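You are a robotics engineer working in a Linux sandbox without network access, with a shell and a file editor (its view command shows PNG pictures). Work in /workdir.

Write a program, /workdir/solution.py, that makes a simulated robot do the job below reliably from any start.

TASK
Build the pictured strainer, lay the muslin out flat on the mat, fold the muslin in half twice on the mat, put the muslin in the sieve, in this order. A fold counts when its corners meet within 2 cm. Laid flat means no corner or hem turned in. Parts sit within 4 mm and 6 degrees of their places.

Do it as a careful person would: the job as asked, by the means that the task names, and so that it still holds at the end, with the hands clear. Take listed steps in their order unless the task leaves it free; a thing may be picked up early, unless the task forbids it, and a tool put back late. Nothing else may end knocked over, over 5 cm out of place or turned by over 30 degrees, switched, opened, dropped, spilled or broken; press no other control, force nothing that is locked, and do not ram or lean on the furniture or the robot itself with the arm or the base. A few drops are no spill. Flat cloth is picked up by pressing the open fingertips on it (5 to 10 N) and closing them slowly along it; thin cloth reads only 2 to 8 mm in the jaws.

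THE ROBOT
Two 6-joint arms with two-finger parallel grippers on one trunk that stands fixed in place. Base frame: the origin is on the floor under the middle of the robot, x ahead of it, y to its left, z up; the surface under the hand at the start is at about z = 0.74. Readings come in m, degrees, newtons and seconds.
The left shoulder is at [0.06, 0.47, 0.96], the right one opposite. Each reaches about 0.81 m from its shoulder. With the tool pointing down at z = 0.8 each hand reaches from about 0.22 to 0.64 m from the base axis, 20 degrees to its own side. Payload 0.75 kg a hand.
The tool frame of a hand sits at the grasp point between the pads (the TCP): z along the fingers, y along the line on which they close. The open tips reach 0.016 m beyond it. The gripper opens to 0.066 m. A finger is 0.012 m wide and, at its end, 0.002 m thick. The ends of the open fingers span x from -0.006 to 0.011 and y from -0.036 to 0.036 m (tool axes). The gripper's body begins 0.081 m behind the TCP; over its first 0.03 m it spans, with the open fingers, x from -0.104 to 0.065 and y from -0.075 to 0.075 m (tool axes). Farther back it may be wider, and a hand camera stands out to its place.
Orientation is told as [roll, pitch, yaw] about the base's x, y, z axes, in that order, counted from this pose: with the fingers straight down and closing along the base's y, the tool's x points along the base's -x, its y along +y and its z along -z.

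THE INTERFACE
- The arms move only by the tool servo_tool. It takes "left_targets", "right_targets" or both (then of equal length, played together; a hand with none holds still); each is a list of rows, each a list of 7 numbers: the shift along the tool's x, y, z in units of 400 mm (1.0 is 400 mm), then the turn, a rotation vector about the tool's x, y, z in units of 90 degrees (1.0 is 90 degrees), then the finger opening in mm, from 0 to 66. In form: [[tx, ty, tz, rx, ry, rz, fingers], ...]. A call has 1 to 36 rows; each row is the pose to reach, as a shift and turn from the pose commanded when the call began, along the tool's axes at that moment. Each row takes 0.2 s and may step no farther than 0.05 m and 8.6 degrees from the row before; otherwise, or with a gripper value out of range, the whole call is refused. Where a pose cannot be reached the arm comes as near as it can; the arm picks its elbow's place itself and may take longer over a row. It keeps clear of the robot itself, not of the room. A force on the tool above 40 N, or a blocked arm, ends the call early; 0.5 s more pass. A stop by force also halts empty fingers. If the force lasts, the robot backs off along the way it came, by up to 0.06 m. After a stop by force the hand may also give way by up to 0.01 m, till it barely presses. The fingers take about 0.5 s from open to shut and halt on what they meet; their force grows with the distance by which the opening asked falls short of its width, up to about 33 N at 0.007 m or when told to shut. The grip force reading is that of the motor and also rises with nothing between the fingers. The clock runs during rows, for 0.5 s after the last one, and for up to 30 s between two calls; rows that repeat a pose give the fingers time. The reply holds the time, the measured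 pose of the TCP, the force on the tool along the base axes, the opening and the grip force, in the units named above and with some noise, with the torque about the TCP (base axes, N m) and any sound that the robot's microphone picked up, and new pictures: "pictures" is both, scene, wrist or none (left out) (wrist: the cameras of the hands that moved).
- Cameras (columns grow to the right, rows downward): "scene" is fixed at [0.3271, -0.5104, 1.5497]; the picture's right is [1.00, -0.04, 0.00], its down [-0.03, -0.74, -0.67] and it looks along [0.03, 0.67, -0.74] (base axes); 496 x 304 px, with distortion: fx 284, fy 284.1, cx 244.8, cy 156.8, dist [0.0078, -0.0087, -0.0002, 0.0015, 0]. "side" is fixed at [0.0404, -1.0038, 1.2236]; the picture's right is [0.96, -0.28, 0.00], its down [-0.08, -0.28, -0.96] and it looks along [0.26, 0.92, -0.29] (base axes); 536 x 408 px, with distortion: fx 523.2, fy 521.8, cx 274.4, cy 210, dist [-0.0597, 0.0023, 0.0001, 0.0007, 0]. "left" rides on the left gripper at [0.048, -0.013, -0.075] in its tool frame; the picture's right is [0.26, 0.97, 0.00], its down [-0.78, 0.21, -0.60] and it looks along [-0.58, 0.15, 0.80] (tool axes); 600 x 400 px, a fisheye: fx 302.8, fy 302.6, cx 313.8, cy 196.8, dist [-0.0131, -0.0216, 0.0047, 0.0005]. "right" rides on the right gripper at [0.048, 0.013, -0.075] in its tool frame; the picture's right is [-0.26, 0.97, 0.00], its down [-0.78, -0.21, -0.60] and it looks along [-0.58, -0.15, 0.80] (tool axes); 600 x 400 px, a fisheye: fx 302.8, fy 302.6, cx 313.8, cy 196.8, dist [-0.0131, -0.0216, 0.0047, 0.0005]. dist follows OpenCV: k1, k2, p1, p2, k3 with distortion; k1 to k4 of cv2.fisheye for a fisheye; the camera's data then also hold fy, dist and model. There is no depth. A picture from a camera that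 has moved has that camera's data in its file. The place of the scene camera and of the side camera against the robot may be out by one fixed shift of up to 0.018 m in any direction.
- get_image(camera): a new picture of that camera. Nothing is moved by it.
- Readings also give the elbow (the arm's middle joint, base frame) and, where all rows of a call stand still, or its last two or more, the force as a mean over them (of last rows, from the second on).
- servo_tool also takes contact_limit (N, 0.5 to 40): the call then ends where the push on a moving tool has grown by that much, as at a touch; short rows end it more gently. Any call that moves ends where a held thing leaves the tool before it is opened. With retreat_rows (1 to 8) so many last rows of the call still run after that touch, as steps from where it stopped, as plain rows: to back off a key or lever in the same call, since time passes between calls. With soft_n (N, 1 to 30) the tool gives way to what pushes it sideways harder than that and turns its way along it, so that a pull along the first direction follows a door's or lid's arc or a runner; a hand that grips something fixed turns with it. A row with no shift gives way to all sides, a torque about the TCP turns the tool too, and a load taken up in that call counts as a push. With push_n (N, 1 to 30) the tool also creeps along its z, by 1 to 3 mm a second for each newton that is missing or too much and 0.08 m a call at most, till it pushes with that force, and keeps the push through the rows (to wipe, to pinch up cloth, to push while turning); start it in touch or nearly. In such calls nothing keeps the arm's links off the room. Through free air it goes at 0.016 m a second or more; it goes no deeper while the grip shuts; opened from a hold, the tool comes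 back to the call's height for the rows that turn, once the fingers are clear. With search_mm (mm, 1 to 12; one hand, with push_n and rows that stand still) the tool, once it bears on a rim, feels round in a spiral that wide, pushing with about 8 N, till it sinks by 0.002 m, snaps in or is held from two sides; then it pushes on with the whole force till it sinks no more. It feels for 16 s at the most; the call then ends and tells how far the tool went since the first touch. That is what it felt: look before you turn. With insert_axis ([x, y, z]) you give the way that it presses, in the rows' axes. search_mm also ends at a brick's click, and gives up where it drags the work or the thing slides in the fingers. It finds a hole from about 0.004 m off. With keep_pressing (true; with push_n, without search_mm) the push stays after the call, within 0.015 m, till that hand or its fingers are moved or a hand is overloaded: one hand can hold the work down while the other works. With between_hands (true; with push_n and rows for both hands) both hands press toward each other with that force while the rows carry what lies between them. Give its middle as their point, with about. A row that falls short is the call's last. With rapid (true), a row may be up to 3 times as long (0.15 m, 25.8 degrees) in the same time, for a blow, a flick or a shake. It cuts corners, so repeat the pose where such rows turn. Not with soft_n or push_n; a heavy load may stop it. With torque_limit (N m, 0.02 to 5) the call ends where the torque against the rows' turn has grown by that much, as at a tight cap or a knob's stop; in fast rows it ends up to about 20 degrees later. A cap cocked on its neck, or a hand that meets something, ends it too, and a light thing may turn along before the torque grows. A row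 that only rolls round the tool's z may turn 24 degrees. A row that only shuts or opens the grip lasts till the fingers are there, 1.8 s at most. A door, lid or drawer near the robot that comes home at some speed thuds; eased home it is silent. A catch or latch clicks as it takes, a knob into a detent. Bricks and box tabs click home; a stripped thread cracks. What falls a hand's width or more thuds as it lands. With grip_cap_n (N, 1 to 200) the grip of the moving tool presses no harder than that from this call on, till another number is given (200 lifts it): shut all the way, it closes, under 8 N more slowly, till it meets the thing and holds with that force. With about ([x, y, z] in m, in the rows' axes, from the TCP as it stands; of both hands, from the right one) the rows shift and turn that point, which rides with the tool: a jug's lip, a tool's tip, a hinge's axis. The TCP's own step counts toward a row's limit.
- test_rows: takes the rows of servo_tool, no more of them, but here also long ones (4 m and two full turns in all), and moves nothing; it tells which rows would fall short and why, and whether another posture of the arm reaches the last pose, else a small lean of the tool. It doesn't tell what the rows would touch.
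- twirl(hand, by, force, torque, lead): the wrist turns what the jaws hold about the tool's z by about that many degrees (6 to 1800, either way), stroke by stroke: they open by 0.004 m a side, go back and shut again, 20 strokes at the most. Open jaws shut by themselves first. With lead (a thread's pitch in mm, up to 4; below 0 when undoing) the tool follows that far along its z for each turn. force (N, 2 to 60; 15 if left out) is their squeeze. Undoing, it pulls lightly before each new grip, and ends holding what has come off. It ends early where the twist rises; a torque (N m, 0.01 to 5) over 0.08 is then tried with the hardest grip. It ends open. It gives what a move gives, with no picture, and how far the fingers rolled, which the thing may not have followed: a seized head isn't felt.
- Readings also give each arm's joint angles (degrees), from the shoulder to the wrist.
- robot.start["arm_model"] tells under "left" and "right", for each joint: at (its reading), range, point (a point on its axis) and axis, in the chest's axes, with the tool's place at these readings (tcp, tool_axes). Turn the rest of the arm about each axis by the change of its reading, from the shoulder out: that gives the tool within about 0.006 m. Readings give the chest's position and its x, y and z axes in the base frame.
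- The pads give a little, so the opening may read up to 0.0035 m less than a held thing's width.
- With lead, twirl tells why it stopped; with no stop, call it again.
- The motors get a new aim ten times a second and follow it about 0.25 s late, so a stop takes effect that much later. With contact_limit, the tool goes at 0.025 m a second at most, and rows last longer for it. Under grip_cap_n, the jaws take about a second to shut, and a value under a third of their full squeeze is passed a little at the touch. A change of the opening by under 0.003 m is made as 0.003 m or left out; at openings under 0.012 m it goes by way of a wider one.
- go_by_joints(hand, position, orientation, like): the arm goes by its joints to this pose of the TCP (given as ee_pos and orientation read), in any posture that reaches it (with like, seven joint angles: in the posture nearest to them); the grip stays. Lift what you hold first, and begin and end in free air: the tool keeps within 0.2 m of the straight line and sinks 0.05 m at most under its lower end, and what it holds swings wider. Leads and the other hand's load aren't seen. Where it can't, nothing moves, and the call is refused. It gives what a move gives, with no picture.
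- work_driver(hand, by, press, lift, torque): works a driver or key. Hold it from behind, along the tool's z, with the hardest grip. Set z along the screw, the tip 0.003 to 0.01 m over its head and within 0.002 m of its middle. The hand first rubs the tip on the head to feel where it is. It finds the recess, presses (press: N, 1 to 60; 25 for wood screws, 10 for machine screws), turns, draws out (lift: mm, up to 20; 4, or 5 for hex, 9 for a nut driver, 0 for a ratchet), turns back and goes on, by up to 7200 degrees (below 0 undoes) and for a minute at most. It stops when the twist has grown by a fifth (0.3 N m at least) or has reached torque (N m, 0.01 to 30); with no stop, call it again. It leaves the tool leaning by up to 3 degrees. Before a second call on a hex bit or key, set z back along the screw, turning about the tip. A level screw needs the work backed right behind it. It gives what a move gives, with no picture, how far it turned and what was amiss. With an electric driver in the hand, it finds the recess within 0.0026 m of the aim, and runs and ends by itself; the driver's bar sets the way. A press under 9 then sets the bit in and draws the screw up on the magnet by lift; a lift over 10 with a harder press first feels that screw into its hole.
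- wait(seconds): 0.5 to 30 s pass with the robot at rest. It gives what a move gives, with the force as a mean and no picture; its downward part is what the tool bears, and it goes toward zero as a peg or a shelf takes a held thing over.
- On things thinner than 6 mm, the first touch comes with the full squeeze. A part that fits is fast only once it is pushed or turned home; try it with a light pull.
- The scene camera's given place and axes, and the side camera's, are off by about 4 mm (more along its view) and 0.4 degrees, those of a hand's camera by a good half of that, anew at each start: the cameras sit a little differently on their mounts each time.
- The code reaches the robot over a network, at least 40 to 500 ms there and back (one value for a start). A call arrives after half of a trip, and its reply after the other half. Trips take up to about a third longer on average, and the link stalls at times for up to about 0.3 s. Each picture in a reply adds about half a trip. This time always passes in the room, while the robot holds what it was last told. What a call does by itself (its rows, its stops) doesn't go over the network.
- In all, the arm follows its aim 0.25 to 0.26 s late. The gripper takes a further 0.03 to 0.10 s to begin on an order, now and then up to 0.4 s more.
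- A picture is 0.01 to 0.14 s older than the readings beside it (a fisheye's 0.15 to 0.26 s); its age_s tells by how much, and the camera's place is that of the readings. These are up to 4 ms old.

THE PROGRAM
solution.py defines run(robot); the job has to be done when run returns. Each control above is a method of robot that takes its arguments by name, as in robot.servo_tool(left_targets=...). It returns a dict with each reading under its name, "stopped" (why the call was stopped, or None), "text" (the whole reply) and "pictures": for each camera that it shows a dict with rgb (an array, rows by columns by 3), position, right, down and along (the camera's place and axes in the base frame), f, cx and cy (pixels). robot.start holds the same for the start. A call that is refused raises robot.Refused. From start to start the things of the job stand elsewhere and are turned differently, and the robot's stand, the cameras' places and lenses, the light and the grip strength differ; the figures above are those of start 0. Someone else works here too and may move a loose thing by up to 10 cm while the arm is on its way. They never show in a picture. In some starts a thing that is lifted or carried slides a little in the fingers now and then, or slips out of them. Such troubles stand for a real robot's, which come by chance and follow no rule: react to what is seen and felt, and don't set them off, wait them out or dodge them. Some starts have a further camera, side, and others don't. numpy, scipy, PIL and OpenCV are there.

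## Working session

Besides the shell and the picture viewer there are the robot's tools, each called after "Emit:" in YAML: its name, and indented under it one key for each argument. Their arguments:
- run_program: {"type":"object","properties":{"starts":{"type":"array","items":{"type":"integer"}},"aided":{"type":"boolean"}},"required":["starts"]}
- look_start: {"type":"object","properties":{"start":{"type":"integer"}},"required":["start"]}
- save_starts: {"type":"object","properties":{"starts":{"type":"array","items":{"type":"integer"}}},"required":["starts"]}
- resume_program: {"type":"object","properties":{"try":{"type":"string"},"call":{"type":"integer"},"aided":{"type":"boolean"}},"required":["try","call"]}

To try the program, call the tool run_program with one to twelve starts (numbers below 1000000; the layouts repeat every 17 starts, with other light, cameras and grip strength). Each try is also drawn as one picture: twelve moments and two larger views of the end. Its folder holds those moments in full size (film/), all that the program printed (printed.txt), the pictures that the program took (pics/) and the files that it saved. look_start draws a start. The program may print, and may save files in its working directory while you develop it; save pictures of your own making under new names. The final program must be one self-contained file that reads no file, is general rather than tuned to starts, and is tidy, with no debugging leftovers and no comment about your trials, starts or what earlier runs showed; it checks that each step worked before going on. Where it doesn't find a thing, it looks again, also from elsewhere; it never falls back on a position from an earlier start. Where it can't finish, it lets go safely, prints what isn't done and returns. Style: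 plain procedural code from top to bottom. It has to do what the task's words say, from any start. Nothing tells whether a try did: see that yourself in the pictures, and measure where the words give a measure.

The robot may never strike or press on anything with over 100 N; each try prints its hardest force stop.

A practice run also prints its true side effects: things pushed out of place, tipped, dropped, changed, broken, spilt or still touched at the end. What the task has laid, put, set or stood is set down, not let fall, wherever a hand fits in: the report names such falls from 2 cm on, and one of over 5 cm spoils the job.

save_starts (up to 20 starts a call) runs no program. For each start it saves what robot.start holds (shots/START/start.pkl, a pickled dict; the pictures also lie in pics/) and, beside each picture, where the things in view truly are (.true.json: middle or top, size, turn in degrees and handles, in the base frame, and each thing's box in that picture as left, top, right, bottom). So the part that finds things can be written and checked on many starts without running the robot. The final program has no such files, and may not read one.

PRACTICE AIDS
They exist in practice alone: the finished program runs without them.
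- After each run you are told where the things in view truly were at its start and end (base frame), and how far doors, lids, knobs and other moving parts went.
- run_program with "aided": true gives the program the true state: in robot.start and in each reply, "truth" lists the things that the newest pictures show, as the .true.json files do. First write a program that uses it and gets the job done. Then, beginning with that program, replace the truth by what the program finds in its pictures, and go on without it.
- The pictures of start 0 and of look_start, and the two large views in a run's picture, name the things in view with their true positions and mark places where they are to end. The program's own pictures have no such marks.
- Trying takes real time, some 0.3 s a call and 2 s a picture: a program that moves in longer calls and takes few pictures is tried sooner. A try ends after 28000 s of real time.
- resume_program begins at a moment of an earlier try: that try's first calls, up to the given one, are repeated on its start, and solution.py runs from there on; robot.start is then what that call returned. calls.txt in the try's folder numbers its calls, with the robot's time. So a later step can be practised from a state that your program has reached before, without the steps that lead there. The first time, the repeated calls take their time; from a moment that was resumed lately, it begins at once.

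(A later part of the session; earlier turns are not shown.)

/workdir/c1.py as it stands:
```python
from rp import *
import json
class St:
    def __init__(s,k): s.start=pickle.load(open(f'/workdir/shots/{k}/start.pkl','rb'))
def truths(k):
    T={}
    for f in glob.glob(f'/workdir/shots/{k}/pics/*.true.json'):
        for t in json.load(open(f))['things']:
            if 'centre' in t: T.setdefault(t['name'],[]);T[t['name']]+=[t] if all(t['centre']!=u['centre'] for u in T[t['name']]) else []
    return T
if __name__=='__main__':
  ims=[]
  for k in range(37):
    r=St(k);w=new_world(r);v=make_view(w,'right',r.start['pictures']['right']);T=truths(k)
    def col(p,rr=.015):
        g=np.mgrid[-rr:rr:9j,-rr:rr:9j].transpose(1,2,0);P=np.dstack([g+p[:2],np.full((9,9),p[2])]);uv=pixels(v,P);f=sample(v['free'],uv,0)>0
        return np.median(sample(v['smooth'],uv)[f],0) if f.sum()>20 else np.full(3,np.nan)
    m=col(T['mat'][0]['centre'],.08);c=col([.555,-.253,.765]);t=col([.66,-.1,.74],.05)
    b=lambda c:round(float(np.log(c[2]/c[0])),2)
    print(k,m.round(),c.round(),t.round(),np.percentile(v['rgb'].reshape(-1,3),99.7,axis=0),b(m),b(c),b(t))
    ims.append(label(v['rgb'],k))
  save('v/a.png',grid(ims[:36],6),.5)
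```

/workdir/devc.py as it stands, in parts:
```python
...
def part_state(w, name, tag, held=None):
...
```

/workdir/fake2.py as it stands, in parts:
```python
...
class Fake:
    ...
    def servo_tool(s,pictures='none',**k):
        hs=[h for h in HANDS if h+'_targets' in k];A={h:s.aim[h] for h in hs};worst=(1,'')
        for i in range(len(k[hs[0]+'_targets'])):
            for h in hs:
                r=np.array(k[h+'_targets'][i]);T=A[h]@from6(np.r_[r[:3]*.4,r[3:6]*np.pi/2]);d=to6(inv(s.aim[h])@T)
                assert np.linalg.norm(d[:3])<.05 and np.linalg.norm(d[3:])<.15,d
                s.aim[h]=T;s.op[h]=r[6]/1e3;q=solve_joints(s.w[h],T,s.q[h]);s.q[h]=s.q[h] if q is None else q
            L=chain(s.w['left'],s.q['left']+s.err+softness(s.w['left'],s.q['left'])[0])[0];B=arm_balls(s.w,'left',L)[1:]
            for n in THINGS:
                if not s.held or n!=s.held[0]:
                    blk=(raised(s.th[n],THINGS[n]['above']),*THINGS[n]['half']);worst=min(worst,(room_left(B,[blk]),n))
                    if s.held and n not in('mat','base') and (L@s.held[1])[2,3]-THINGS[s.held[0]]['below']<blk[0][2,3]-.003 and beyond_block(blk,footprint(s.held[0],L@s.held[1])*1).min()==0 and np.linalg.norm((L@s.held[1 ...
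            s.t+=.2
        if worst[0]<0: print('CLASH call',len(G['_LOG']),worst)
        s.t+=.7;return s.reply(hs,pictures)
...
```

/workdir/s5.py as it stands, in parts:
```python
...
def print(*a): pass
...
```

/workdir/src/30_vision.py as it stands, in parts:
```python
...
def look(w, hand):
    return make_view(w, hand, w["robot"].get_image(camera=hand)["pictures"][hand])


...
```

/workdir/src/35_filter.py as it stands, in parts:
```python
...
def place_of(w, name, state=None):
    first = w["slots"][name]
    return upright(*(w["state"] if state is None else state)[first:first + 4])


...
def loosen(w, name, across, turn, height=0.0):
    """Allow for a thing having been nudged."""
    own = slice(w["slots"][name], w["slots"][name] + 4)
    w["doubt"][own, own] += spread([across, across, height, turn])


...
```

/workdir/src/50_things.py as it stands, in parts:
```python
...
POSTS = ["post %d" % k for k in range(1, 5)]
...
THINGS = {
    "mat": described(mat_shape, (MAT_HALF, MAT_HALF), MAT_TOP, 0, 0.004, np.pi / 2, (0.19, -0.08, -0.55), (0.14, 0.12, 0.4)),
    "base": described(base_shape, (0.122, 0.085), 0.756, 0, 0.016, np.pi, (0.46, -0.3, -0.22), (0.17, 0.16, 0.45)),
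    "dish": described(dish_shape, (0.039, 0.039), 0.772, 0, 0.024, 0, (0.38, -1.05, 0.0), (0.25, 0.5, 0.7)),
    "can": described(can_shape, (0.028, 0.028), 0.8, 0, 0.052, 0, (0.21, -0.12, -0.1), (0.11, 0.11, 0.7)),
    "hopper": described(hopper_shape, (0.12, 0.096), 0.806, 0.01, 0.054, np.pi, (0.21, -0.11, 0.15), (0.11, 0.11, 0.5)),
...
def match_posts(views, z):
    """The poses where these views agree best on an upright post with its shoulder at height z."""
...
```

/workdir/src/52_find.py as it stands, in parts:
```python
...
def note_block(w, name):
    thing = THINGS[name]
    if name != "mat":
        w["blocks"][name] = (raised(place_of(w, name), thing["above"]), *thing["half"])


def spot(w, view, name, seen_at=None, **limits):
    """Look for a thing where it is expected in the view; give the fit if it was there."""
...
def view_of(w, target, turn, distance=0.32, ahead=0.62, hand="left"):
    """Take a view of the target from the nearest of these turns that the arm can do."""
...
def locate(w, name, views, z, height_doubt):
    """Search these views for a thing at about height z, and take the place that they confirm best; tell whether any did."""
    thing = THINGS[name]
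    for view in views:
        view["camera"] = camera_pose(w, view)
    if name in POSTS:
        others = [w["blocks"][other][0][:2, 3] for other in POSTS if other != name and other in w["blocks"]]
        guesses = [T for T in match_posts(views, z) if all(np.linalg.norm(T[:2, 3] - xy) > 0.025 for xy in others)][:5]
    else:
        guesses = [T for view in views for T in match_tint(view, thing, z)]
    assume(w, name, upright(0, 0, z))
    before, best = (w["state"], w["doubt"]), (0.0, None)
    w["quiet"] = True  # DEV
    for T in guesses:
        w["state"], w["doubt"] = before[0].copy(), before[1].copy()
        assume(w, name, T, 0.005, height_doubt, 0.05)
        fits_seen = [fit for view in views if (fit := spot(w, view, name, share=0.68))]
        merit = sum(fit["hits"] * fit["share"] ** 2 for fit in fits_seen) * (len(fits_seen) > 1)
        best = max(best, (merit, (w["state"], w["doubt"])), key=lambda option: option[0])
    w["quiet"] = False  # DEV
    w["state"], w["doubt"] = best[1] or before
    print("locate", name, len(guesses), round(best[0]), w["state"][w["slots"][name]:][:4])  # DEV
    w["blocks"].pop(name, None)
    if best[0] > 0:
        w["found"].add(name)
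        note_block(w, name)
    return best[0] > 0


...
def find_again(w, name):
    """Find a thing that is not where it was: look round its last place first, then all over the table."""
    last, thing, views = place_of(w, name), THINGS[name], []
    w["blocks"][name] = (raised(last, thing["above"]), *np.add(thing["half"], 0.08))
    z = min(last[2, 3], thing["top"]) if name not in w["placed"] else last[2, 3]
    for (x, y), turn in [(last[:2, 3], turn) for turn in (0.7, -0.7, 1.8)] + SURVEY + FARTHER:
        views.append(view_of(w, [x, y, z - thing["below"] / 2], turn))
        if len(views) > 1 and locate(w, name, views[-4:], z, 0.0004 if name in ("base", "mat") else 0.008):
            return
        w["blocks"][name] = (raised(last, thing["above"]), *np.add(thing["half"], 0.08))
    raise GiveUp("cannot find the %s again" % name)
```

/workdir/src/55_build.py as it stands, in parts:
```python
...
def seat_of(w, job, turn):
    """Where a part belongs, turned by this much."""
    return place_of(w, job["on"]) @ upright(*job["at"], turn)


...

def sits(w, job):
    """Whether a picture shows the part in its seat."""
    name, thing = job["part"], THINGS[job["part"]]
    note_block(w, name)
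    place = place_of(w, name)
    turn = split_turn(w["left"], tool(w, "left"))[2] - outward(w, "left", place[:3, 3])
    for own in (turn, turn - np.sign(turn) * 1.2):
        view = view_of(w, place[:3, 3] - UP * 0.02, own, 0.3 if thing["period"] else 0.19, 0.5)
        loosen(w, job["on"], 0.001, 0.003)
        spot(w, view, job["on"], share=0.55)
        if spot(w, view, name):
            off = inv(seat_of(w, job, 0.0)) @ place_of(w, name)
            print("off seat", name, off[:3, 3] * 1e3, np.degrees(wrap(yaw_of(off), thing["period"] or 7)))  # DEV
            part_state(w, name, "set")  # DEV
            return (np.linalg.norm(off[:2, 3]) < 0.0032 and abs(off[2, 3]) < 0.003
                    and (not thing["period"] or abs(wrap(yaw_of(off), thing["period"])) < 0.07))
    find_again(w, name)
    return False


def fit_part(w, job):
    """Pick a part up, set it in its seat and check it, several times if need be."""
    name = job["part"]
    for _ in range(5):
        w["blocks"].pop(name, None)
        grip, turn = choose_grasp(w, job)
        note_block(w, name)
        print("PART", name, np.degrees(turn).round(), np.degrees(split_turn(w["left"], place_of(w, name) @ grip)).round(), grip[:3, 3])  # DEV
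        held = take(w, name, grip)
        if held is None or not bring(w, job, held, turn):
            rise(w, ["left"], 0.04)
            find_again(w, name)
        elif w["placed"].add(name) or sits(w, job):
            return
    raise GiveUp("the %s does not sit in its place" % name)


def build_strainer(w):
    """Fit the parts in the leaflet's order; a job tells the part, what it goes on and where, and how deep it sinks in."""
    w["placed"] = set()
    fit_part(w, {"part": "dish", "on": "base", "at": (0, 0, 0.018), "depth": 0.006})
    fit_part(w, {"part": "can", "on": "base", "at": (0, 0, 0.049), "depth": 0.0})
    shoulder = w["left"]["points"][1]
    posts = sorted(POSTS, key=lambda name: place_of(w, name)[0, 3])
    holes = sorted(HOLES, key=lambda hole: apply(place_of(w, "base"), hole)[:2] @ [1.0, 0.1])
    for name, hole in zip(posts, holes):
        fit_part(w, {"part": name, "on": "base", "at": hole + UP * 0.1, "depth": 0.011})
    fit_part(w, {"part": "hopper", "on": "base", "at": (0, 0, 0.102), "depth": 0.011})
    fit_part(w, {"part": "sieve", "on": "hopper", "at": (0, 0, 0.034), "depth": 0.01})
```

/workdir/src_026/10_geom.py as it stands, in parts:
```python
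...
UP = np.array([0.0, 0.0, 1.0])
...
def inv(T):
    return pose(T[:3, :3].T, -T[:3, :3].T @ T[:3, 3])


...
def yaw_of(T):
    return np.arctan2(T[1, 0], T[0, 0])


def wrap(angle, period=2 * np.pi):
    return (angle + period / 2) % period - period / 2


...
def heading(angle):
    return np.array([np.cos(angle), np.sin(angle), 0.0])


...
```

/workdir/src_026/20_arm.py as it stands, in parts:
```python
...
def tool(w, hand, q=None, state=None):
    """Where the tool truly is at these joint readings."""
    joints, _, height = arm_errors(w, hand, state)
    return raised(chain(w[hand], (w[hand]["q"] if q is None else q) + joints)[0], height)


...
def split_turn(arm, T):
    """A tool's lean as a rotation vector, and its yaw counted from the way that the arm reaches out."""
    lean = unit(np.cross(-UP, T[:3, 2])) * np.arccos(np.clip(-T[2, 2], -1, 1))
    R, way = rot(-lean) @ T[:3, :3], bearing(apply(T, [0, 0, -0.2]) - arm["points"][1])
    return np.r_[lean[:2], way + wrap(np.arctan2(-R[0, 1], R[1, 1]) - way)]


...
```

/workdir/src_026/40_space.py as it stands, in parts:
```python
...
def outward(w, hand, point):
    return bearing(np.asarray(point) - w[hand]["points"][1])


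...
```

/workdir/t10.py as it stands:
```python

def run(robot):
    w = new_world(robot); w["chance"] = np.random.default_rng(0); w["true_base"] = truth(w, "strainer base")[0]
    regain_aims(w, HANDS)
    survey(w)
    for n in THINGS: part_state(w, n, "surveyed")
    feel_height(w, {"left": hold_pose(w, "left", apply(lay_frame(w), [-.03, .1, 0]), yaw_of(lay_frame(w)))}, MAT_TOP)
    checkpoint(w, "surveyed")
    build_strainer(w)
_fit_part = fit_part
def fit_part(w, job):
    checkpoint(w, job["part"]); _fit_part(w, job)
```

View /workdir/v/a.png

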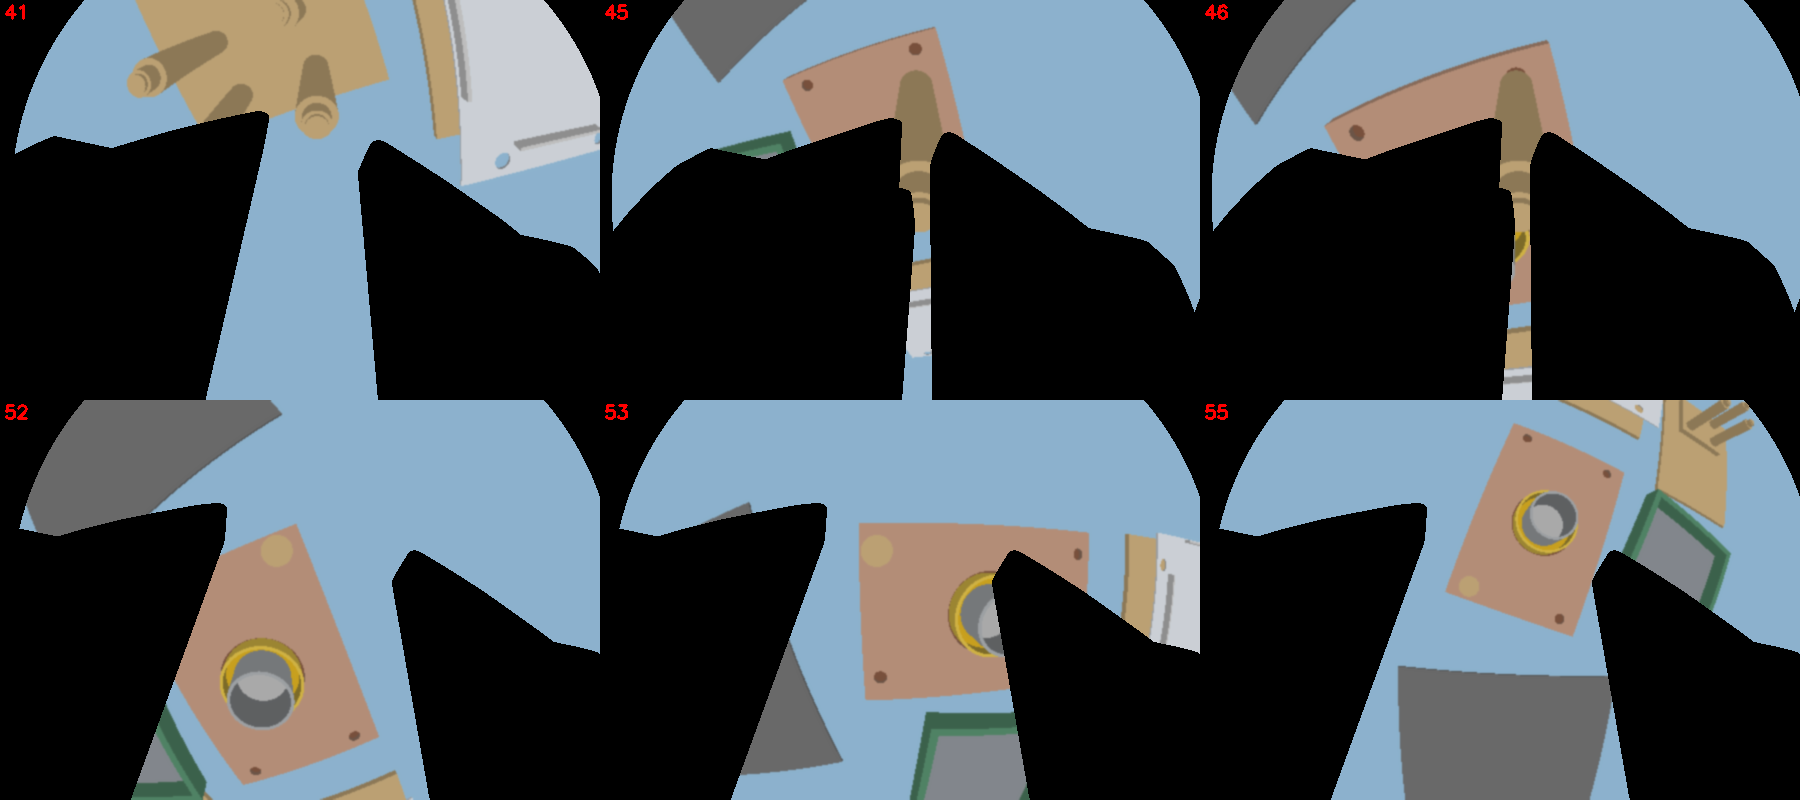

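```bash
cd /workdir && python3 - <<'EOF'
p='src/55_build.py';s=open(p).read()
old=s[s.index("def sits(w, job):"):s.index("def fit_part(w, job):")]
new='''def sits(w, job):
    """Whether a picture shows the part in its seat."""
    name, thing = job["part"], THINGS[job["part"]]
    note_block(w, name)
    middle = place_of(w, "base")[:3, 3] + UP * (place_of(w, name)[2, 3] - THINGS["base"]["top"] - 0.02)
    turn = split_turn(w["left"], tool(w, "left"))[2] - outward(w, "left", middle)
    for own in ([turn] if thing["period"] else [None, turn]) + [turn - np.sign(turn) * 1.2]:
        view = look(w, "left") if own is None else view_of(w, middle, own, 0.3 if thing["period"] else 0.24, 0.5)
        loosen(w, job["on"], 0.001, 0.003)
        spot(w, view, job["on"], share=0.55)
        if spot(w, view, name):
            off = inv(seat_of(w, job, 0.0)) @ place_of(w, name)
            print("off seat", name, off[:3, 3] * 1e3, np.degrees(wrap(yaw_of(off), thing["period"] or 7)))  # DEV
            part_state(w, name, "set")  # DEV
            return (np.linalg.norm(off[:2, 3]) < 0.0032 and abs(off[2, 3]) < 0.003
                    and (not thing["period"] or abs(wrap(yaw_of(off), thing["period"])) < 0.07))
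    find_again(w, name)
    return False


'''
s=s.replace(old,new).replace('''    shoulder = w["left"]["points"][1]
    posts''','''    posts''')
open(p,'w').write(s)
p='src/52_find.py';s=open(p).read()
s=s.replace('''    if name in POSTS:
        others = [w["blocks"][other][0][:2, 3] for other in POSTS if other != name and other in w["blocks"]]
        guesses = [T for T in match_posts(views, z) if all(np.linalg.norm(T[:2, 3] - xy) > 0.025 for xy in others)][:5]
''','''    others = [w["blocks"][other][0][:2, 3] for other in POSTS if name in POSTS and other != name and other in w["blocks"]]

    def taken(T):
        return any(np.linalg.norm(T[:2, 3] - xy) < 0.02 for xy in others)

    if name in POSTS:
        guesses = [T for T in match_posts(views, z) if not taken(T)][:5]
''')
s=s.replace('''for fit in fits_seen) * (len(fits_seen) > 1)''','''for fit in fits_seen) * (len(fits_seen) > 1 and not taken(place_of(w, name)))''')
s=s.replace('''[(last[:2, 3], turn) for turn in (0.7, -0.7, 1.8)]''','''[((last[:3, 3] + 0.06 * heading(2.1 * k))[:2], turn) for k, turn in enumerate((0.7, -0.7, 1.8))]''')
open(p,'w').write(s)
EOF
sed -i 's/if not s.held or n!=s.held\[0\]:/if (not s.held or n!=s.held[0]) and not(n in POSTS and np.linalg.norm((L-s.th[n])[:2,3])<.02):/' fake2.py
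./mk t10.py && (python3 fake2.py 0 & python3 fake2.py 3; wait); for k in 0 3; do grep -v "observe\|true .* \(over\|measured\|near\|surveyed\)" /tmp/fk/$k/log.txt | cut -c1-170 | tail -n +16; done
```

```text
start 0
wall 76 cpu 79 [114 267.4]   true sieve set in base [  0.2   0.1 119. ] yaw 0.0 tilt 0 believed [  0.3   0.1 119. ] tilt 0.0 base [0.333, 0.348, 0.748] -89.0
start 3
wall 91 cpu 96 [119 289.1]   true sieve set in base [ -0.4   0.2 119. ] yaw 0.0 tilt 0 believed [ -0.3   0.2 119.1] tilt 0.0 base [0.322, 0.379, 0.748] -101.0
[ 20  57.4] gripped 0.002 0
[ 22  64.0] in hand dish 45 1.0 [0. 0. 0. 0. 0. 0.] [-0.  -0.   0.2  0.   0.1  0. ] 0.002
[ 23  66.3] in hand dish 45 1.0 [0. 0. 0. 0. 0. 0.] [-0.  0.  0. -0. -0.  0.] 0.002
[ 24  68.0] at entry [ 0.0005 -0.0003  0.001 ] [0 0 0]
[ 25  70.1] lowered 2 [-0.0012  0.0007  1.9991] [0 0 0]
[ 26  72.0] lowered -3 [-0.0023  0.0014 -0.1146] [0 0 0]
[ 29  75.4] off seat dish [-0.0164  0.0372 -0.0728] -91.0332
[ 29  75.4]   true dish set in base [0. 0. 6.] yaw 0.066 tilt 0 believed [ 0.  -0.   5.9] tilt 0.0 base [0.333, 0.348, 0.748] -89.0
[ 29  75.4] checkpoint can
[ 29  75.4] PART can -91.0 [  0.  -0. -60.] [-0.0219 -0.015  -0.003 ]
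[ 31  81.0] at grasp [0.0028 0.0006 0.007 ] [0 0 0]
[ 32  82.1] gripped 0.002 0
[ 34  88.3] in hand can 36 1.0 [0. 0. 0. 0. 0. 0.] [-0.   0.  -0.  -0.   0.1  0. ] 0.002
[ 35  90.8] in hand can 35 0.97 [0. 0. 0. 0. 0. 0.] [ 0.  -0.  -0.1  0.1 -0.  -0. ] 0.002
[ 36  92.7] at entry [-0.0023  0.0011 -0.0021] [0 0 0]
[ 37  94.6] lowered -1 [-0.0034  0.0018  0.0156] [0 0 0]
[ 38  96.5] lowered -3 [-0.002   0.001   0.0154] [0 0 0]
[ 42 102.4] off seat can [ 0.0103 -0.0702 -0.3967] -90.8229
[ 42 102.4]   true can set in base [ 0.   0.1 23. ] yaw 0.07 tilt 0 believed [-0.   0.1 22.6] tilt 0.0 base [0.333, 0.348, 0.748] -89.0
[ 42 102.4] checkpoint post 4
[ 42 102.4] PART post 4 -91.0 [ 0. -0. 60.] [ 0.0015  0.0026 -0.011 ]
[ 44 110.4] at grasp [0.0051 0.0025 0.0228] [0 0 0]
[ 45 111.5] gripped 0.017 0
[ 47 119.5] in hand post 4 54 1.0 [0. 0. 0. 0. 0. 0.] [ 0.1  0.   0.   0.  -0.   0. ] 0.017
[ 48 122.8] in hand post 4 53 0.98 [0. 0. 0. 0. 0. 0.] [ 0.  -0.  -0.1 -0.  -0.  -0. ] 0.017
[ 49 124.7] at entry [-0.0018  0.002  -0.0018] [0 0 0]
[ 50 127.0] lowered 4 [-0.0021  0.0023  4.4966] [0 0 0]
[ 51 129.1] lowered -3 [-0.0032  0.0035  0.3267] [0 0 0]
[ 54 132.5] off seat post 4 [-0.1833 -0.0035  1.7672] -90.8026
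[ 54 132.5]   true post 4 set in base [106. -60.  50.] yaw 0.07 tilt 0 believed [106.2 -60.   51.8] tilt 0.0 base [0.333, 0.348, 0.748] -89.0
[ 54 132.5] checkpoint post 2
[ 54 132.5] PART post 2 -91.0 [ 0. -0. 21.] [ 0.0028  0.0011 -0.011 ]
[ 56 139.3] at grasp [0.0013 0.0005 0.0054] [0 0 0]
[ 57 140.4] gripped 0.017 0
[ 59 146.8] in hand post 2 55 1.0 [0. 0. 0. 0. 0. 0.] [ 0.2 -0.1 -0.3 -0.  -0.1 -0. ] 0.017
[ 60 149.3] in hand post 2 53 0.96 [0. 0. 0. 0. 0. 0.] [ 0.  -0.  -0.1 -0.  -0.  -0. ] 0.017
[ 61 151.2] at entry [-0.0137  0.0011 -0.0127] [0 0 0]
[ 62 153.5] lowered 4 [-0.0111  0.0008  4.4898] [0 0 0]
[ 63 155.6] lowered -3 [-0.0125  0.0011  0.5067] [0 0 0]
[ 66 159.0] off seat post 2 [-0.0621  0.0667  2.342 ] -90.8286
[ 66 159.0]   true post 2 set in base [-106.1  -59.9   50. ] yaw 0.07 tilt 0 believed [-105.9  -60.1   52.3] tilt 0.0 base [0.333, 0.348, 0.748] -89.0
[ 66 159.0] checkpoint post 3
[ 66 159.0] PART post 3 -91.0 [ 0. -0. 75.] [ 0.0008  0.0029 -0.011 ]
[ 68 165.4] at grasp [0.0009 0.0004 0.0048] [0 0 0]
[ 69 166.5] gripped 0.017 0
[ 71 174.3] in hand post 3 51 0.91 [0. 0. 0. 0. 0. 0.] [ 0.2 -0.1  0.1  0.  -0.1 -0. ] 0.017
[ 72 177.6] in hand post 3 54 0.96 [0. 0. 0. 0. 0. 0.] [-0.  0.  0. -0. -0.  0.] 0.017
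[ 73 179.3] at entry [ 0.001  -0.0007  0.0023] [0 0 0]
[ 74 181.6] lowered 4 [-0.0013  0.0009  4.4981] [0 0 0]
[ 75 183.7] lowered -3 [-0.0026  0.0019  0.3329] [0 0 0]
[ 78 187.1] off seat post 3 [-0.1763 -0.0178  1.9348] -90.8301
[ 78 187.1]   true post 3 set in base [105.9  60.1  50. ] yaw 0.07 tilt 0 believed [106.2  60.   51.9] tilt 0.0 base [0.333, 0.348, 0.748] -89.0
[ 78 187.1] checkpoint post 1
[ 78 187.1] PART post 1 -91.0 [ 0. -0. 19.] [ 0.0028  0.001  -0.011 ]
[ 80 193.7] at grasp [-0.0017 -0.0006 -0.0076] [0 0 0]
[ 81 194.8] gripped 0.017 0
[ 83 200.6] in hand post 1 51 0.91 [0. 0. 0. 0. 0. 0.] [ 0.1 -0.   0.2 -0.  -0.1 -0. ] 0.017
[ 84 202.3] in hand post 1 49 0.88 [0. 0. 0. 0. 0. 0.] [-0.4  0.1  1.   0.2  0.5  0. ] 0.017
[ 85 204.0] at entry [-0.0053  0.0003 -0.0095] [0 0 0]
[ 86 206.3] lowered 4 [-0.0063  0.0003  4.4907] [0 0 0]
[ 87 208.4] lowered -3 [-0.0077  0.0005 -0.7043] [0 0 0]
[ 90 211.8] off seat post 1 [-0.0659  0.03    0.8193] -90.8386
[ 90 211.8]   true post 1 set in base [-106.   60.   50.] yaw 0.07 tilt 0 believed [-105.9   60.    50.8] tilt 0.0 base [0.333, 0.348, 0.748] -89.0
[ 90 211.8] checkpoint hopper
[ 90 211.8] PART hopper 0.0 [ 0. -0.  1.] [ 0.0925 -0.002   0.0158]
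[ 92 217.6] at grasp [-0.0035 -0.0036 -0.0132] [0 0 0]
[ 93 218.7] gripped 0.002 0
[ 95 225.9] in hand hopper 25 1.0 [0. 0. 0. 0. 0. 0.] [ 0.   0.1  0.4  0.  -0.3  0.1] 0.002
[ 96 228.4] in hand hopper 25 1.0 [0. 0. 0. 0. 0. 0.] [ 0.1  0.   0.1  0.  -0.1  0. ] 0.002
[ 97 230.1] at entry [-0.0016  0.0002 -0.0052] [0 0 0]
[ 98 232.4] lowered 4 [-0.0027  0.0003  4.495 ] [0 0 0]
[ 99 234.5] lowered -3 [-0.0034  0.0005 -0.3302] [0 0 0]
[102 240.4] off seat hopper [-0.236  -0.058   0.2232] 0.1101
[102 240.4]   true hopper set in base [ 0.1  0.1 80. ] yaw 0.002 tilt 0 believed [ 0.2  0.1 80.2] tilt 0.0 base [0.333, 0.348, 0.748] -89.0
[102 240.4] checkpoint sieve
[102 240.4] PART sieve 0.0 [ 0. -0. -7.] [ 0.0835 -0.002  -0.005 ]
[104 246.0] at grasp [-0.0145  0.0006 -0.0347] [0 0 0]
[105 247.1] gripped 0.008 0
[107 253.5] in hand sieve 10 0.91 [0. 0. 0. 0. 0. 0.] [-0.   0.  -0.1 -0.1 -0.1  0. ] 0.008
[108 255.2] in hand sieve 10 0.91 [0. 0. 0. 0. 0. 0.] [-0.   0.  -0.1 -0.1 -0.1  0. ] 0.008
[109 257.1] at entry [-0.0008  0.0001  0.004 ] [0 0 0]
[110 259.4] lowered 4 [-0.0005  0.0001  4.0016] [0 0 0]
[111 261.5] lowered -3 [-0.001   0.0002 -0.1203] [0 0 0]
[114 267.4] off seat sieve [ 0.0267 -0.0737 -0.2845] -0.0025
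[114 267.4]   true sieve set in base [  0.2   0.1 119. ] yaw 0.0 tilt 0 believed [  0.3   0.1 119. ] tilt 0.0 base [0.333, 0.348, 0.748] -89.0
[ 21  71.5] touch left -0.414 0.9452
[ 22  73.6] checkpoint surveyed
[ 22  73.6] checkpoint dish
[ 22  73.6] PART dish -80.0 [  0.  -0. -30.] [-0.017  -0.0335  0.002 ]
[ 24  79.6] at grasp [-0.0014 -0.0002 -0.0035] [0 0 0]
[ 25  80.7] gripped 0.002 0
[ 27  87.1] in hand dish 45 0.98 [0. 0. 0. 0. 0. 0.] [-0.1 -0.1  0.1  0.1 -0.   0. ] 0.002
[ 28  89.4] in hand dish 45 0.98 [0. 0. 0. 0. 0. 0.] [ 0.  -0.  -0.1  0.  -0.  -0. ] 0.002
[ 29  91.3] at entry [-0.0011  0.0003  0.0006] [0 0 0]
[ 30  93.4] lowered 2 [-0.0014  0.0007  1.999 ] [0 0 0]
[ 31  95.3] lowered -3 [-0.0009  0.001   0.1511] [0 0 0]
[ 34  98.7] off seat dish [0.0559 0.0049 0.0247] -80.3814
[ 34  98.7]   true dish set in base [-0.1 -0.   6. ] yaw 0.192 tilt 0 believed [-0.1 -0.   6. ] tilt 0.0 base [0.322, 0.379, 0.748] -101.0
[ 34  98.7] checkpoint can
[ 34  98.7] PART can -80.0 [  0.  -0. -60.] [-0.0219 -0.015  -0.003 ]
[ 36 104.1] at grasp [0.0024 0.0006 0.0059] [0 0 0]
[ 37 105.2] gripped 0.002 0
[ 39 111.2] in hand can 34 0.94 [0. 0. 0. 0. 0. 0.] [-0.  -0.1 -0.3  0.2 -0.  -0. ] 0.002
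[ 40 113.7] in hand can 36 1.0 [0. 0. 0. 0. 0. 0.] [ 0.  -0.1 -0.4  0.2 -0.3 -0. ] 0.002
[ 41 115.6] at entry [-0.0011  0.0004 -0.0021] [0 0 0]
[ 42 117.5] lowered -1 [-0.0013  0.0008  0.3624] [0 0 0]
[ 43 119.4] lowered -3 [-0.0007  0.0008  0.3624] [0 0 0]
[ 47 125.3] off seat can [ 0.0958 -0.241  -0.3875] -80.3751
[ 47 125.3]   true can set in base [-0.4  0.2 23. ] yaw 0.192 tilt 0 believed [-0.1  0.2 22.6] tilt 0.0 base [0.322, 0.379, 0.748] -101.0
[ 47 125.3] checkpoint post 4
[ 47 125.3] PART post 4 -80.0 [ 0. -0. 62.] [ 0.0014  0.0027 -0.011 ]
[ 49 133.1] at grasp [0.0045 0.0024 0.0207] [0 0 0]
[ 50 134.2] gripped 0.017 0
[ 52 142.2] in hand post 4 54 0.98 [0. 0. 0. 0. 0. 0.] [ 0.1 -0.  -0.  -0.  -0.1 -0. ] 0.017
[ 53 145.5] in hand post 4 54 0.98 [0. 0. 0. 0. 0. 0.] [ 0.  -0.  -0.1 -0.  -0.  -0. ] 0.017
[ 54 147.4] at entry [-0.0036  0.0035 -0.0042] [0 0 0]
[ 55 149.7] lowered 4 [-0.0034  0.0032  4.4955] [0 0 0]
[ 56 151.8] lowered -3 [-0.0027  0.0038  0.5302] [0 0 0]
[ 59 155.2] off seat post 4 [-0.1349 -0.0522  2.0751] -80.3642
[ 59 155.2]   true post 4 set in base [106.  -59.8  50. ] yaw 0.192 tilt 0 believed [106.1 -59.9  52.1] tilt 0.0 base [0.322, 0.379, 0.748] -101.0
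[ 59 155.2] checkpoint post 1
[ 59 155.2] PART post 1 -80.0 [ 0. -0.  6.] [ 0.003   0.0003 -0.011 ]
[ 61 161.8] at grasp [0.0017 0.0007 0.0071] [0 0 0]
[ 62 162.9] gripped 0.017 0
[ 64 169.1] in hand post 1 53 0.93 [0. 0. 0. 0. 0. 0.] [-0.   0.   0.1 -0.  -0.   0. ] 0.017
[ 65 171.6] in hand post 1 54 0.96 [0. 0. 0. 0. 0. 0.] [ 0.1 -0.  -0.4 -0.  -0.1 -0. ] 0.017
[ 66 173.5] at entry [-0.0103 -0.0013 -0.0096] [0 0 0]
[ 67 175.8] lowered 4 [-0.0084 -0.0011  4.492 ] [0 0 0]
[ 68 177.9] lowered -3 [-0.0085 -0.0001  0.4356] [0 0 0]
[ 71 181.3] off seat post 1 [-0.1289  0.1712  2.5892] -80.3639
[ 71 181.3]   true post 1 set in base [-106.   -59.9   50. ] yaw 0.192 tilt 0 believed [-105.9  -60.2   52.6] tilt 0.0 base [0.322, 0.379, 0.748] -101.0
[ 71 181.3] checkpoint post 3
[ 71 181.3] PART post 3 -80.0 [ 0. -0. 77.] [ 0.0007  0.0029 -0.011 ]
[ 73 187.7] at grasp [-0.0004 -0.0002 -0.0013] [0 0 0]
[ 74 188.8] gripped 0.017 0
[ 76 196.6] in hand post 3 55 1.0 [0. 0. 0. 0. 0. 0.] [ 0.1  0.   0.1 -0.  -0.1  0. ] 0.017
[ 77 199.9] in hand post 3 54 0.98 [0. 0. 0. 0. 0. 0.] [-0. -0.  0. -0. -0. -0.] 0.017
[ 78 201.8] at entry [-0.0008  0.0005  0.0004] [0 0 0]
[ 79 204.1] lowered 4 [-0.0019  0.0012  4.4972] [0 0 0]
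[ 80 206.2] lowered -3 [-0.0018  0.0019  0.282 ] [0 0 0]
[ 83 209.6] off seat post 3 [-0.134  -0.1184  1.667 ] -80.349
[ 83 209.6]   true post 3 set in base [106.  60.  50.] yaw 0.192 tilt 0 believed [106.1  60.1  51.7] tilt 0.0 base [0.322, 0.379, 0.748] -101.0
[ 83 209.6] checkpoint post 2
[ 83 209.6] PART post 2 -80.0 [ 0. -0.  4.] [ 0.003   0.0002 -0.011 ]
[ 85 216.2] at grasp [-0.0018 -0.0007 -0.0084] [0 0 0]
[ 86 217.3] gripped 0.017 0
[ 88 223.1] in hand post 2 51 0.91 [0. 0. 0. 0. 0. 0.] [-0.  -0.   0.4 -0.1 -0.  -0. ] 0.017
[ 89 224.8] in hand post 2 48 0.83 [0. 0. 0. 0. 0. 0.] [-0.4  0.2  1.   0.2  0.4  0. ] 0.017
[ 90 226.5] at entry [-0.003  -0.0001 -0.0057] [0 0 0]
[ 91 228.8] lowered 4 [-0.0047 -0.0001  4.4933] [0 0 0]
[ 92 230.9] lowered -3 [-0.0053  0.0003 -0.7278] [0 0 0]
[ 95 234.3] off seat post 2 [-0.0694  0.1283  0.8311] -80.3679
[ 95 234.3]   true post 2 set in base [-106.    59.9   50. ] yaw 0.192 tilt 0 believed [-105.9   59.9   50.8] tilt 0.0 base [0.322, 0.379, 0.748] -101.0
[ 95 234.3] checkpoint hopper
[ 95 234.3] PART hopper 0.0 [ 0. -0.  0.] [-0.0925 -0.002   0.0158]
[ 97 239.1] at grasp [-0.0064 -0.0035 -0.0141] [0 0 0]
[ 98 240.2] gripped 0.002 0
[100 247.6] in hand hopper 22 0.92 [0. 0. 0. 0. 0. 0.] [-0.   0.1  0.3  0.4  0.2  0. ] 0.002
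[101 250.1] in hand hopper 22 0.92 [0. 0. 0. 0. 0. 0.] [-0. -0. -0.  0.  0.  0.] 0.002
[102 252.0] at entry [-0.0005  0.0003  0.0026] [0 0 0]
[103 254.3] lowered 4 [-0.0007  0.0004  4.5003] [0 0 0]
[104 256.4] lowered -3 [-0.0006  0.0007 -0.9828] [0 0 0]
[107 262.3] off seat hopper [ 0.3474 -0.2471 -0.0313] 0.0788
[107 262.3]   true hopper set in base [-0.2  0.2 80. ] yaw 0.0 tilt 0 believed [-0.3  0.2 80. ] tilt 0.0 base [0.322, 0.379, 0.748] -101.0
[107 262.3] checkpoint sieve
[107 262.3] PART sieve 0.0 [ 0. -0. -2.] [ 0.0835 -0.002  -0.005 ]
[109 267.9] at grasp [-0.0165 -0.0003 -0.0399] [0 0 0]
[110 269.0] gripped 0.008 0
[112 275.2] in hand sieve 11 1.0 [0. 0. 0. 0. 0. 0.] [ 0.   0.   0.2  0.1  0.3 -0. ] 0.008
[113 276.9] in hand sieve 11 1.0 [0. 0. 0. 0. 0. 0.] [ 0.   0.   0.2  0.2  0.4 -0. ] 0.008
[114 278.8] at entry [-0.0003  0.      0.006 ] [0 0 0]
[115 281.1] lowered 4 [-0.0001  0.      4.0031] [0 0 0]
[116 283.2] lowered -3 [0.0009 0.0003 0.2708] [0 0 0]
[119 289.1] off seat sieve [-0.0638 -0.0763  0.1101] -0.0759
[119 289.1]   true sieve set in base [ -0.4   0.2 119. ] yaw 0.0 tilt 0 believed [ -0.3   0.2 119.1] tilt 0.0 base [0.322, 0.379, 0.748] -101.0
```

```bash
cd /workdir && cat s6.py s7.py; ls runs | tr '\n' ' '; python3 s6.py 026 2>&1 | head -60
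```

```text
import sys,re,glob,numpy as np
def resid(c):
    # best square of side .24 through the corners: per-corner inward shortfall (after aligning on the two best)
    z=(c[:,0]+1j*c[:,1]); best=None
    sgn=1 if ((z[1]-z[0]).conjugate()*(z[2]-z[1])).imag>0 else -1
    m=.1697*(1j*sgn)**np.arange(4); wt=np.ones(4)
    for _ in range(20):
        zc=(wt*z).sum()/wt.sum(); mc=(wt*m).sum()/wt.sum(); r=(wt*(z-zc)*(m-mc).conjugate()).sum(); r/=abs(r)
        e=z-zc-r*(m-mc); wt=1/np.maximum(abs(e),.003)
    return abs(e)*1e3
for d in sorted(glob.glob(f'runs/{sys.argv[1]}_start*'),key=lambda d:int(d.split('start')[1])):
    for l in open(d+'/log.txt'):
        if 'fold plan' in l: break
        if 'strokes' in l: print('    ',l.strip()[:170])
        m=re.search(r'cloth (seen|smoothed).*?(\[\[.*?\]\]) ([\d.]+)',l)
        if m and float(m[3])>.9:
            c=np.array(eval(m[2])); print(d.split('start')[1],l[1:4],m[1][:4],m[3],'err',resid(c).round().astype(int).tolist(),'z',(c[:,2]*1e3-744).round().astype(int).tolist())
import sys,re,glob,numpy as np
for run in sys.argv[1:]:
  for d in sorted(glob.glob(f'runs/{run}_start*'),key=lambda d:int(d.split('start')[1])):
    S=[];n=0;last=None
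    for l in open(d+'/log.txt'):
        m=re.search(r'cloth (seen|down|pinched|end|hanging).*?(\[\[.*?\]\]) ([\d.]+)',l)
        if 'fold plan' in l:
            n+=1
            if n==1: S.append(('flat',last,''))
        if m:
            last=np.array(eval(m[2]))
            if n: S.append((m[1]+str(n),last,m[3]))
    if n<2: continue
    c=[s[1] for s in S if s[0]=='seen1'][0]
    # frame of strip: u along the strip toward the end that stays
    k=0 if np.linalg.norm(c[0]-c[1])<.1 else 1
    A,B=[k,(k+1)%4],[(k+2)%4,(k+3)%4]
    f=[s[1] for s in S if s[0]=='seen2']
    if not f: continue
    f=f[0]
    if np.linalg.norm((f-c)[A],axis=1).sum()>np.linalg.norm((f-c)[B],axis=1).sum(): A,B=B,A
    A=sorted(A,key=lambda i:c[i,2]);B=sorted(B,key=lambda i:c[i,2])
    o=c[A].mean(0);u=o-c[B].mean(0);u[2]=0;u/=np.linalg.norm(u);v=np.cross([0,0,1],u)
    hang=[s[1] for s in S if s[0]=='hanging1'][0]; 
    if v@(c.mean(0)-hang.mean(0))>0: v=-v
    print(d.split('/')[1],'stay',A,'move',B,'(u outward along strip, v toward the open side)')
    for t,c2,op in S:
        if t in('seen1','down2','seen2') : print('   ',t,op,[tuple(np.round([(c2[i]-o)@u*1e3,(c2[i]-o)@v*1e3,c2[i,2]*1e3-744]).astype(int).tolist()) for i in A+B], 'spread %.0f'%(1e3*np.linalg.norm(c2[:,None]-c2[None],axis=2).max()))
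002_start1 003_start1 003_start4 004_start1 004_start4 005_start6 007_start0 008_start0 008_start1 008_start2 008_start3 008_start4 008_start5 009_start0 009_start1 009_start11 009_start12 009_start2 009_start3 009_start4 009_start6 010_start0 010_start1 010_start10 010_start11 010_start2 010_start3 010_start4 010_start5 010_start6 010_start7 010_start8 010_start9 011_start2 012_start2 013_start2 014_start2 015_start0 015_start1 015_start10 015_start11 015_start2 015_start3 015_start4 015_start5 015_start6 015_start7 015_start8 015_start9 016_start3 017_start3 018_start3 019_start3 020_start3 021_start3 022_start3 023_start0 023_start1 023_start10 023_start11 023_start2 023_start3 023_start4 023_start5 023_start6 023_start7 023_start8 023_start9 024_start3 025_start3 026_start0 026_start1 026_start10 026_start11 026_start2 026_start3 026_start4 026_start5 026_start6 026_start7 026_start8 026_start9 0  96 seen 0.96 err [3, 5, 3, 18] z [6, 1, 1, 19]
     [ 96 308.1] strokes [('left', array([0.26, 0.08]), np.float64(0.1)), ('right', array([ 0.34, -0.15]), np.float64(0.2)), ('left', array([0.5 , 0.15]), np.float64(0.0)), ('
0 100 smoo 0.97 err [1, 3, 0, 19] z [3, 1, 1, 18]
0 105 smoo 0.96 err [3, 9, 8, 21] z [3, 1, 1, 16]
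0 110 smoo 0.97 err [2, 1, 2, 15] z [3, 1, 0, 15]
0 111 seen 0.97 err [2, 1, 2, 15] z [3, 1, 0, 15]
2  86 seen 0.97 err [2, 23, 6, 1] z [4, 1, 11, 1]
     [ 86 258.6] strokes [('right', array([ 0.25, -0.02]), np.float64(0.1)), ('left', array([0.33, 0.21]), np.float64(0.2)), ('right', array([ 0.48, -0.1 ]), np.float64(0.0)),
2  90 smoo 0.99 err [3, 27, 1, 2] z [3, 1, 12, 1]
2  95 smoo 0.98 err [5, 23, 5, 3] z [3, 1, 11, 2]
2 100 smoo 0.97 err [4, 31, 1, 2] z [3, 1, 11, 5]
2 101 seen 0.97 err [4, 31, 1, 2] z [3, 1, 11, 5]
2 115 seen 0.98 err [7, 24, 1, 21] z [1, 1, 9, 0]
     [115 354.4] strokes [('right', array([ 0.23, -0.04]), np.float64(0.1)), ('left', array([0.32, 0.19]), np.float64(0.2)), ('right', array([ 0.46, -0.12]), np.float64(0.0)),
2 119 smoo 0.99 err [7, 27, 1, 19] z [1, 1, 9, 1]
2 124 smoo 0.97 err [1, 25, 0, 50] z [-3, 1, 9, 3]
2 129 smoo 0.97 err [1, 24, 0, 50] z [-3, 1, 9, 3]
2 130 seen 0.97 err [1, 24, 0, 50] z [-3, 1, 9, 3]
3 121 seen 0.92 err [13, 20, 15, 3] z [12, 1, 1, 1]
     [121 323.3] strokes [('right', array([ 0.29, -0.06]), np.float64(0.1)), ('left', array([0.35, 0.18]), np.float64(0.2)), ('right', array([ 0.53, -0.11]), np.float64(0.0)),
3 126 smoo 0.95 err [4, 18, 11, 6] z [10, 1, 1, 11]
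3 131 smoo 0.96 err [2, 17, 2, 7] z [11, 3, 1, 1]
3 132 seen 0.96 err [2, 17, 2, 7] z [11, 3, 1, 1]
3 148 seen 0.98 err [2, 22, 2, 9] z [10, 1, 1, 12]
4  97 seen 0.94 err [0, 2, 1, 22] z [5, 18, 1, 19]
     [ 97 289.8] strokes [('right', array([ 0.28, -0.02]), np.float64(0.1)), ('left', array([0.34, 0.21]), np.float64(0.4)), ('right', array([ 0.51, -0.09]), np.float64(0.0)),
4 102 smoo 0.95 err [1, 4, 1, 11] z [3, 16, 1, 5]
4 107 smoo 0.95 err [1, 4, 2, 12] z [4, 16, 1, 5]
4 112 smoo 0.95 err [2, 0, 2, 10] z [4, 9, 1, 5]
4 113 seen 0.95 err [2, 0, 2, 10] z [4, 9, 1, 5]
4 126 seen 0.98 err [3, 2, 5, 13] z [5, 1, 1, 17]
5  55 seen 0.98 err [3, 23, 7, 1] z [4, 16, 1, 8]
     [ 55 173.9] strokes [('left', array([0.25, 0.09]), np.float64(0.1)), ('right', array([ 0.31, -0.15]), np.float64(0.2)), ('left', array([0.48, 0.15]), np.float64(0.0)), ('
5  59 smoo 0.97 err [1, 1, 2, 2] z [4, 15, 1, 8]
5  64 smoo 0.96 err [4, 10, 5, 2] z [6, 15, 1, 8]
5  69 smoo 0.97 err [2, 3, 3, 2] z [7, 16, 1, 6]
5  70 seen 0.97 err [2, 3, 3, 2] z [7, 16, 1, 6]
6 107 seen 0.98 err [1, 8, 3, 2] z [1, 12, 7, 1]
     [107 317.5] strokes [('left', array([0.23, 0.15]), np.float64(0.1)), ('right', array([ 0.25, -0.09]), np.float64(0.2)), ('left', array([0.47, 0.17]), np.float64(0.0)), ('
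6 112 smoo 0.98 err [3, 7, 3, 3] z [1, 13, 6, -2]
6 116 smoo 0.98 err [5, 8, 6, 1] z [1, 12, 5, 2]
6 121 smoo 0.99 err [4, 5, 3, 1] z [-1, 14, 5, 2]
6 122 seen 0.99 err [4, 5, 3, 1] z [-1, 14, 5, 2]
7 143 seen 0.96 err [1, 24, 12, 7] z [5, -1, -4, 1]
8  52 seen 0.94 err [5, 12, 3, 9] z [1, 9, 6, 8]
     [ 52 166.5] strokes [('left', array([0.27, 0.15]), np.float64(0.2)), ('right', array([ 0.27, -0.09]), np.float64(0.2)), ('left', array([0.51, 0.15]), np.float64(0.0)), ('
8  57 smoo 0.94 err [4, 12, 3, 10] z [1, 9, 7, 8]
8  61 smoo 0.95 err [4, 1, 6, 4] z [2, 8, 7, 8]
8  66 smoo 0.96 err [2, 2, 8, 2] z [-3, 7, 7, 8]
8  67 seen 0.96 err [2, 2, 8, 2] z [-3, 7, 7, 8]
9 101 seen 0.97 err [14, 10, 2, 8] z [1, 11, 5, 8]
     [101 309.1] strokes [('right', array([ 0.29, -0.06]), np.float64(0.1)), ('left', array([0.33, 0.18]), np.float64(0.3)), ('right', array([ 0.53, -0.1 ]), np.float64(0.0)),
9 106 smoo 0.94 err [21, 11, 2, 15] z [1, 11, 5, 3]
9 110 smoo 0.96 err [21, 4, 2, 7] z [1, 10, 4, -3]
9 115 smoo 0.97 err [1, 7, 3, 10] z [1, 10, 6, 1]
9 116 seen 0.97 err [1, 7, 3, 10] z [1, 10, 6, 1]
10 121 seen 0.91 err [36, 21, 2, 17] z [1, 9, 1, 5]
```

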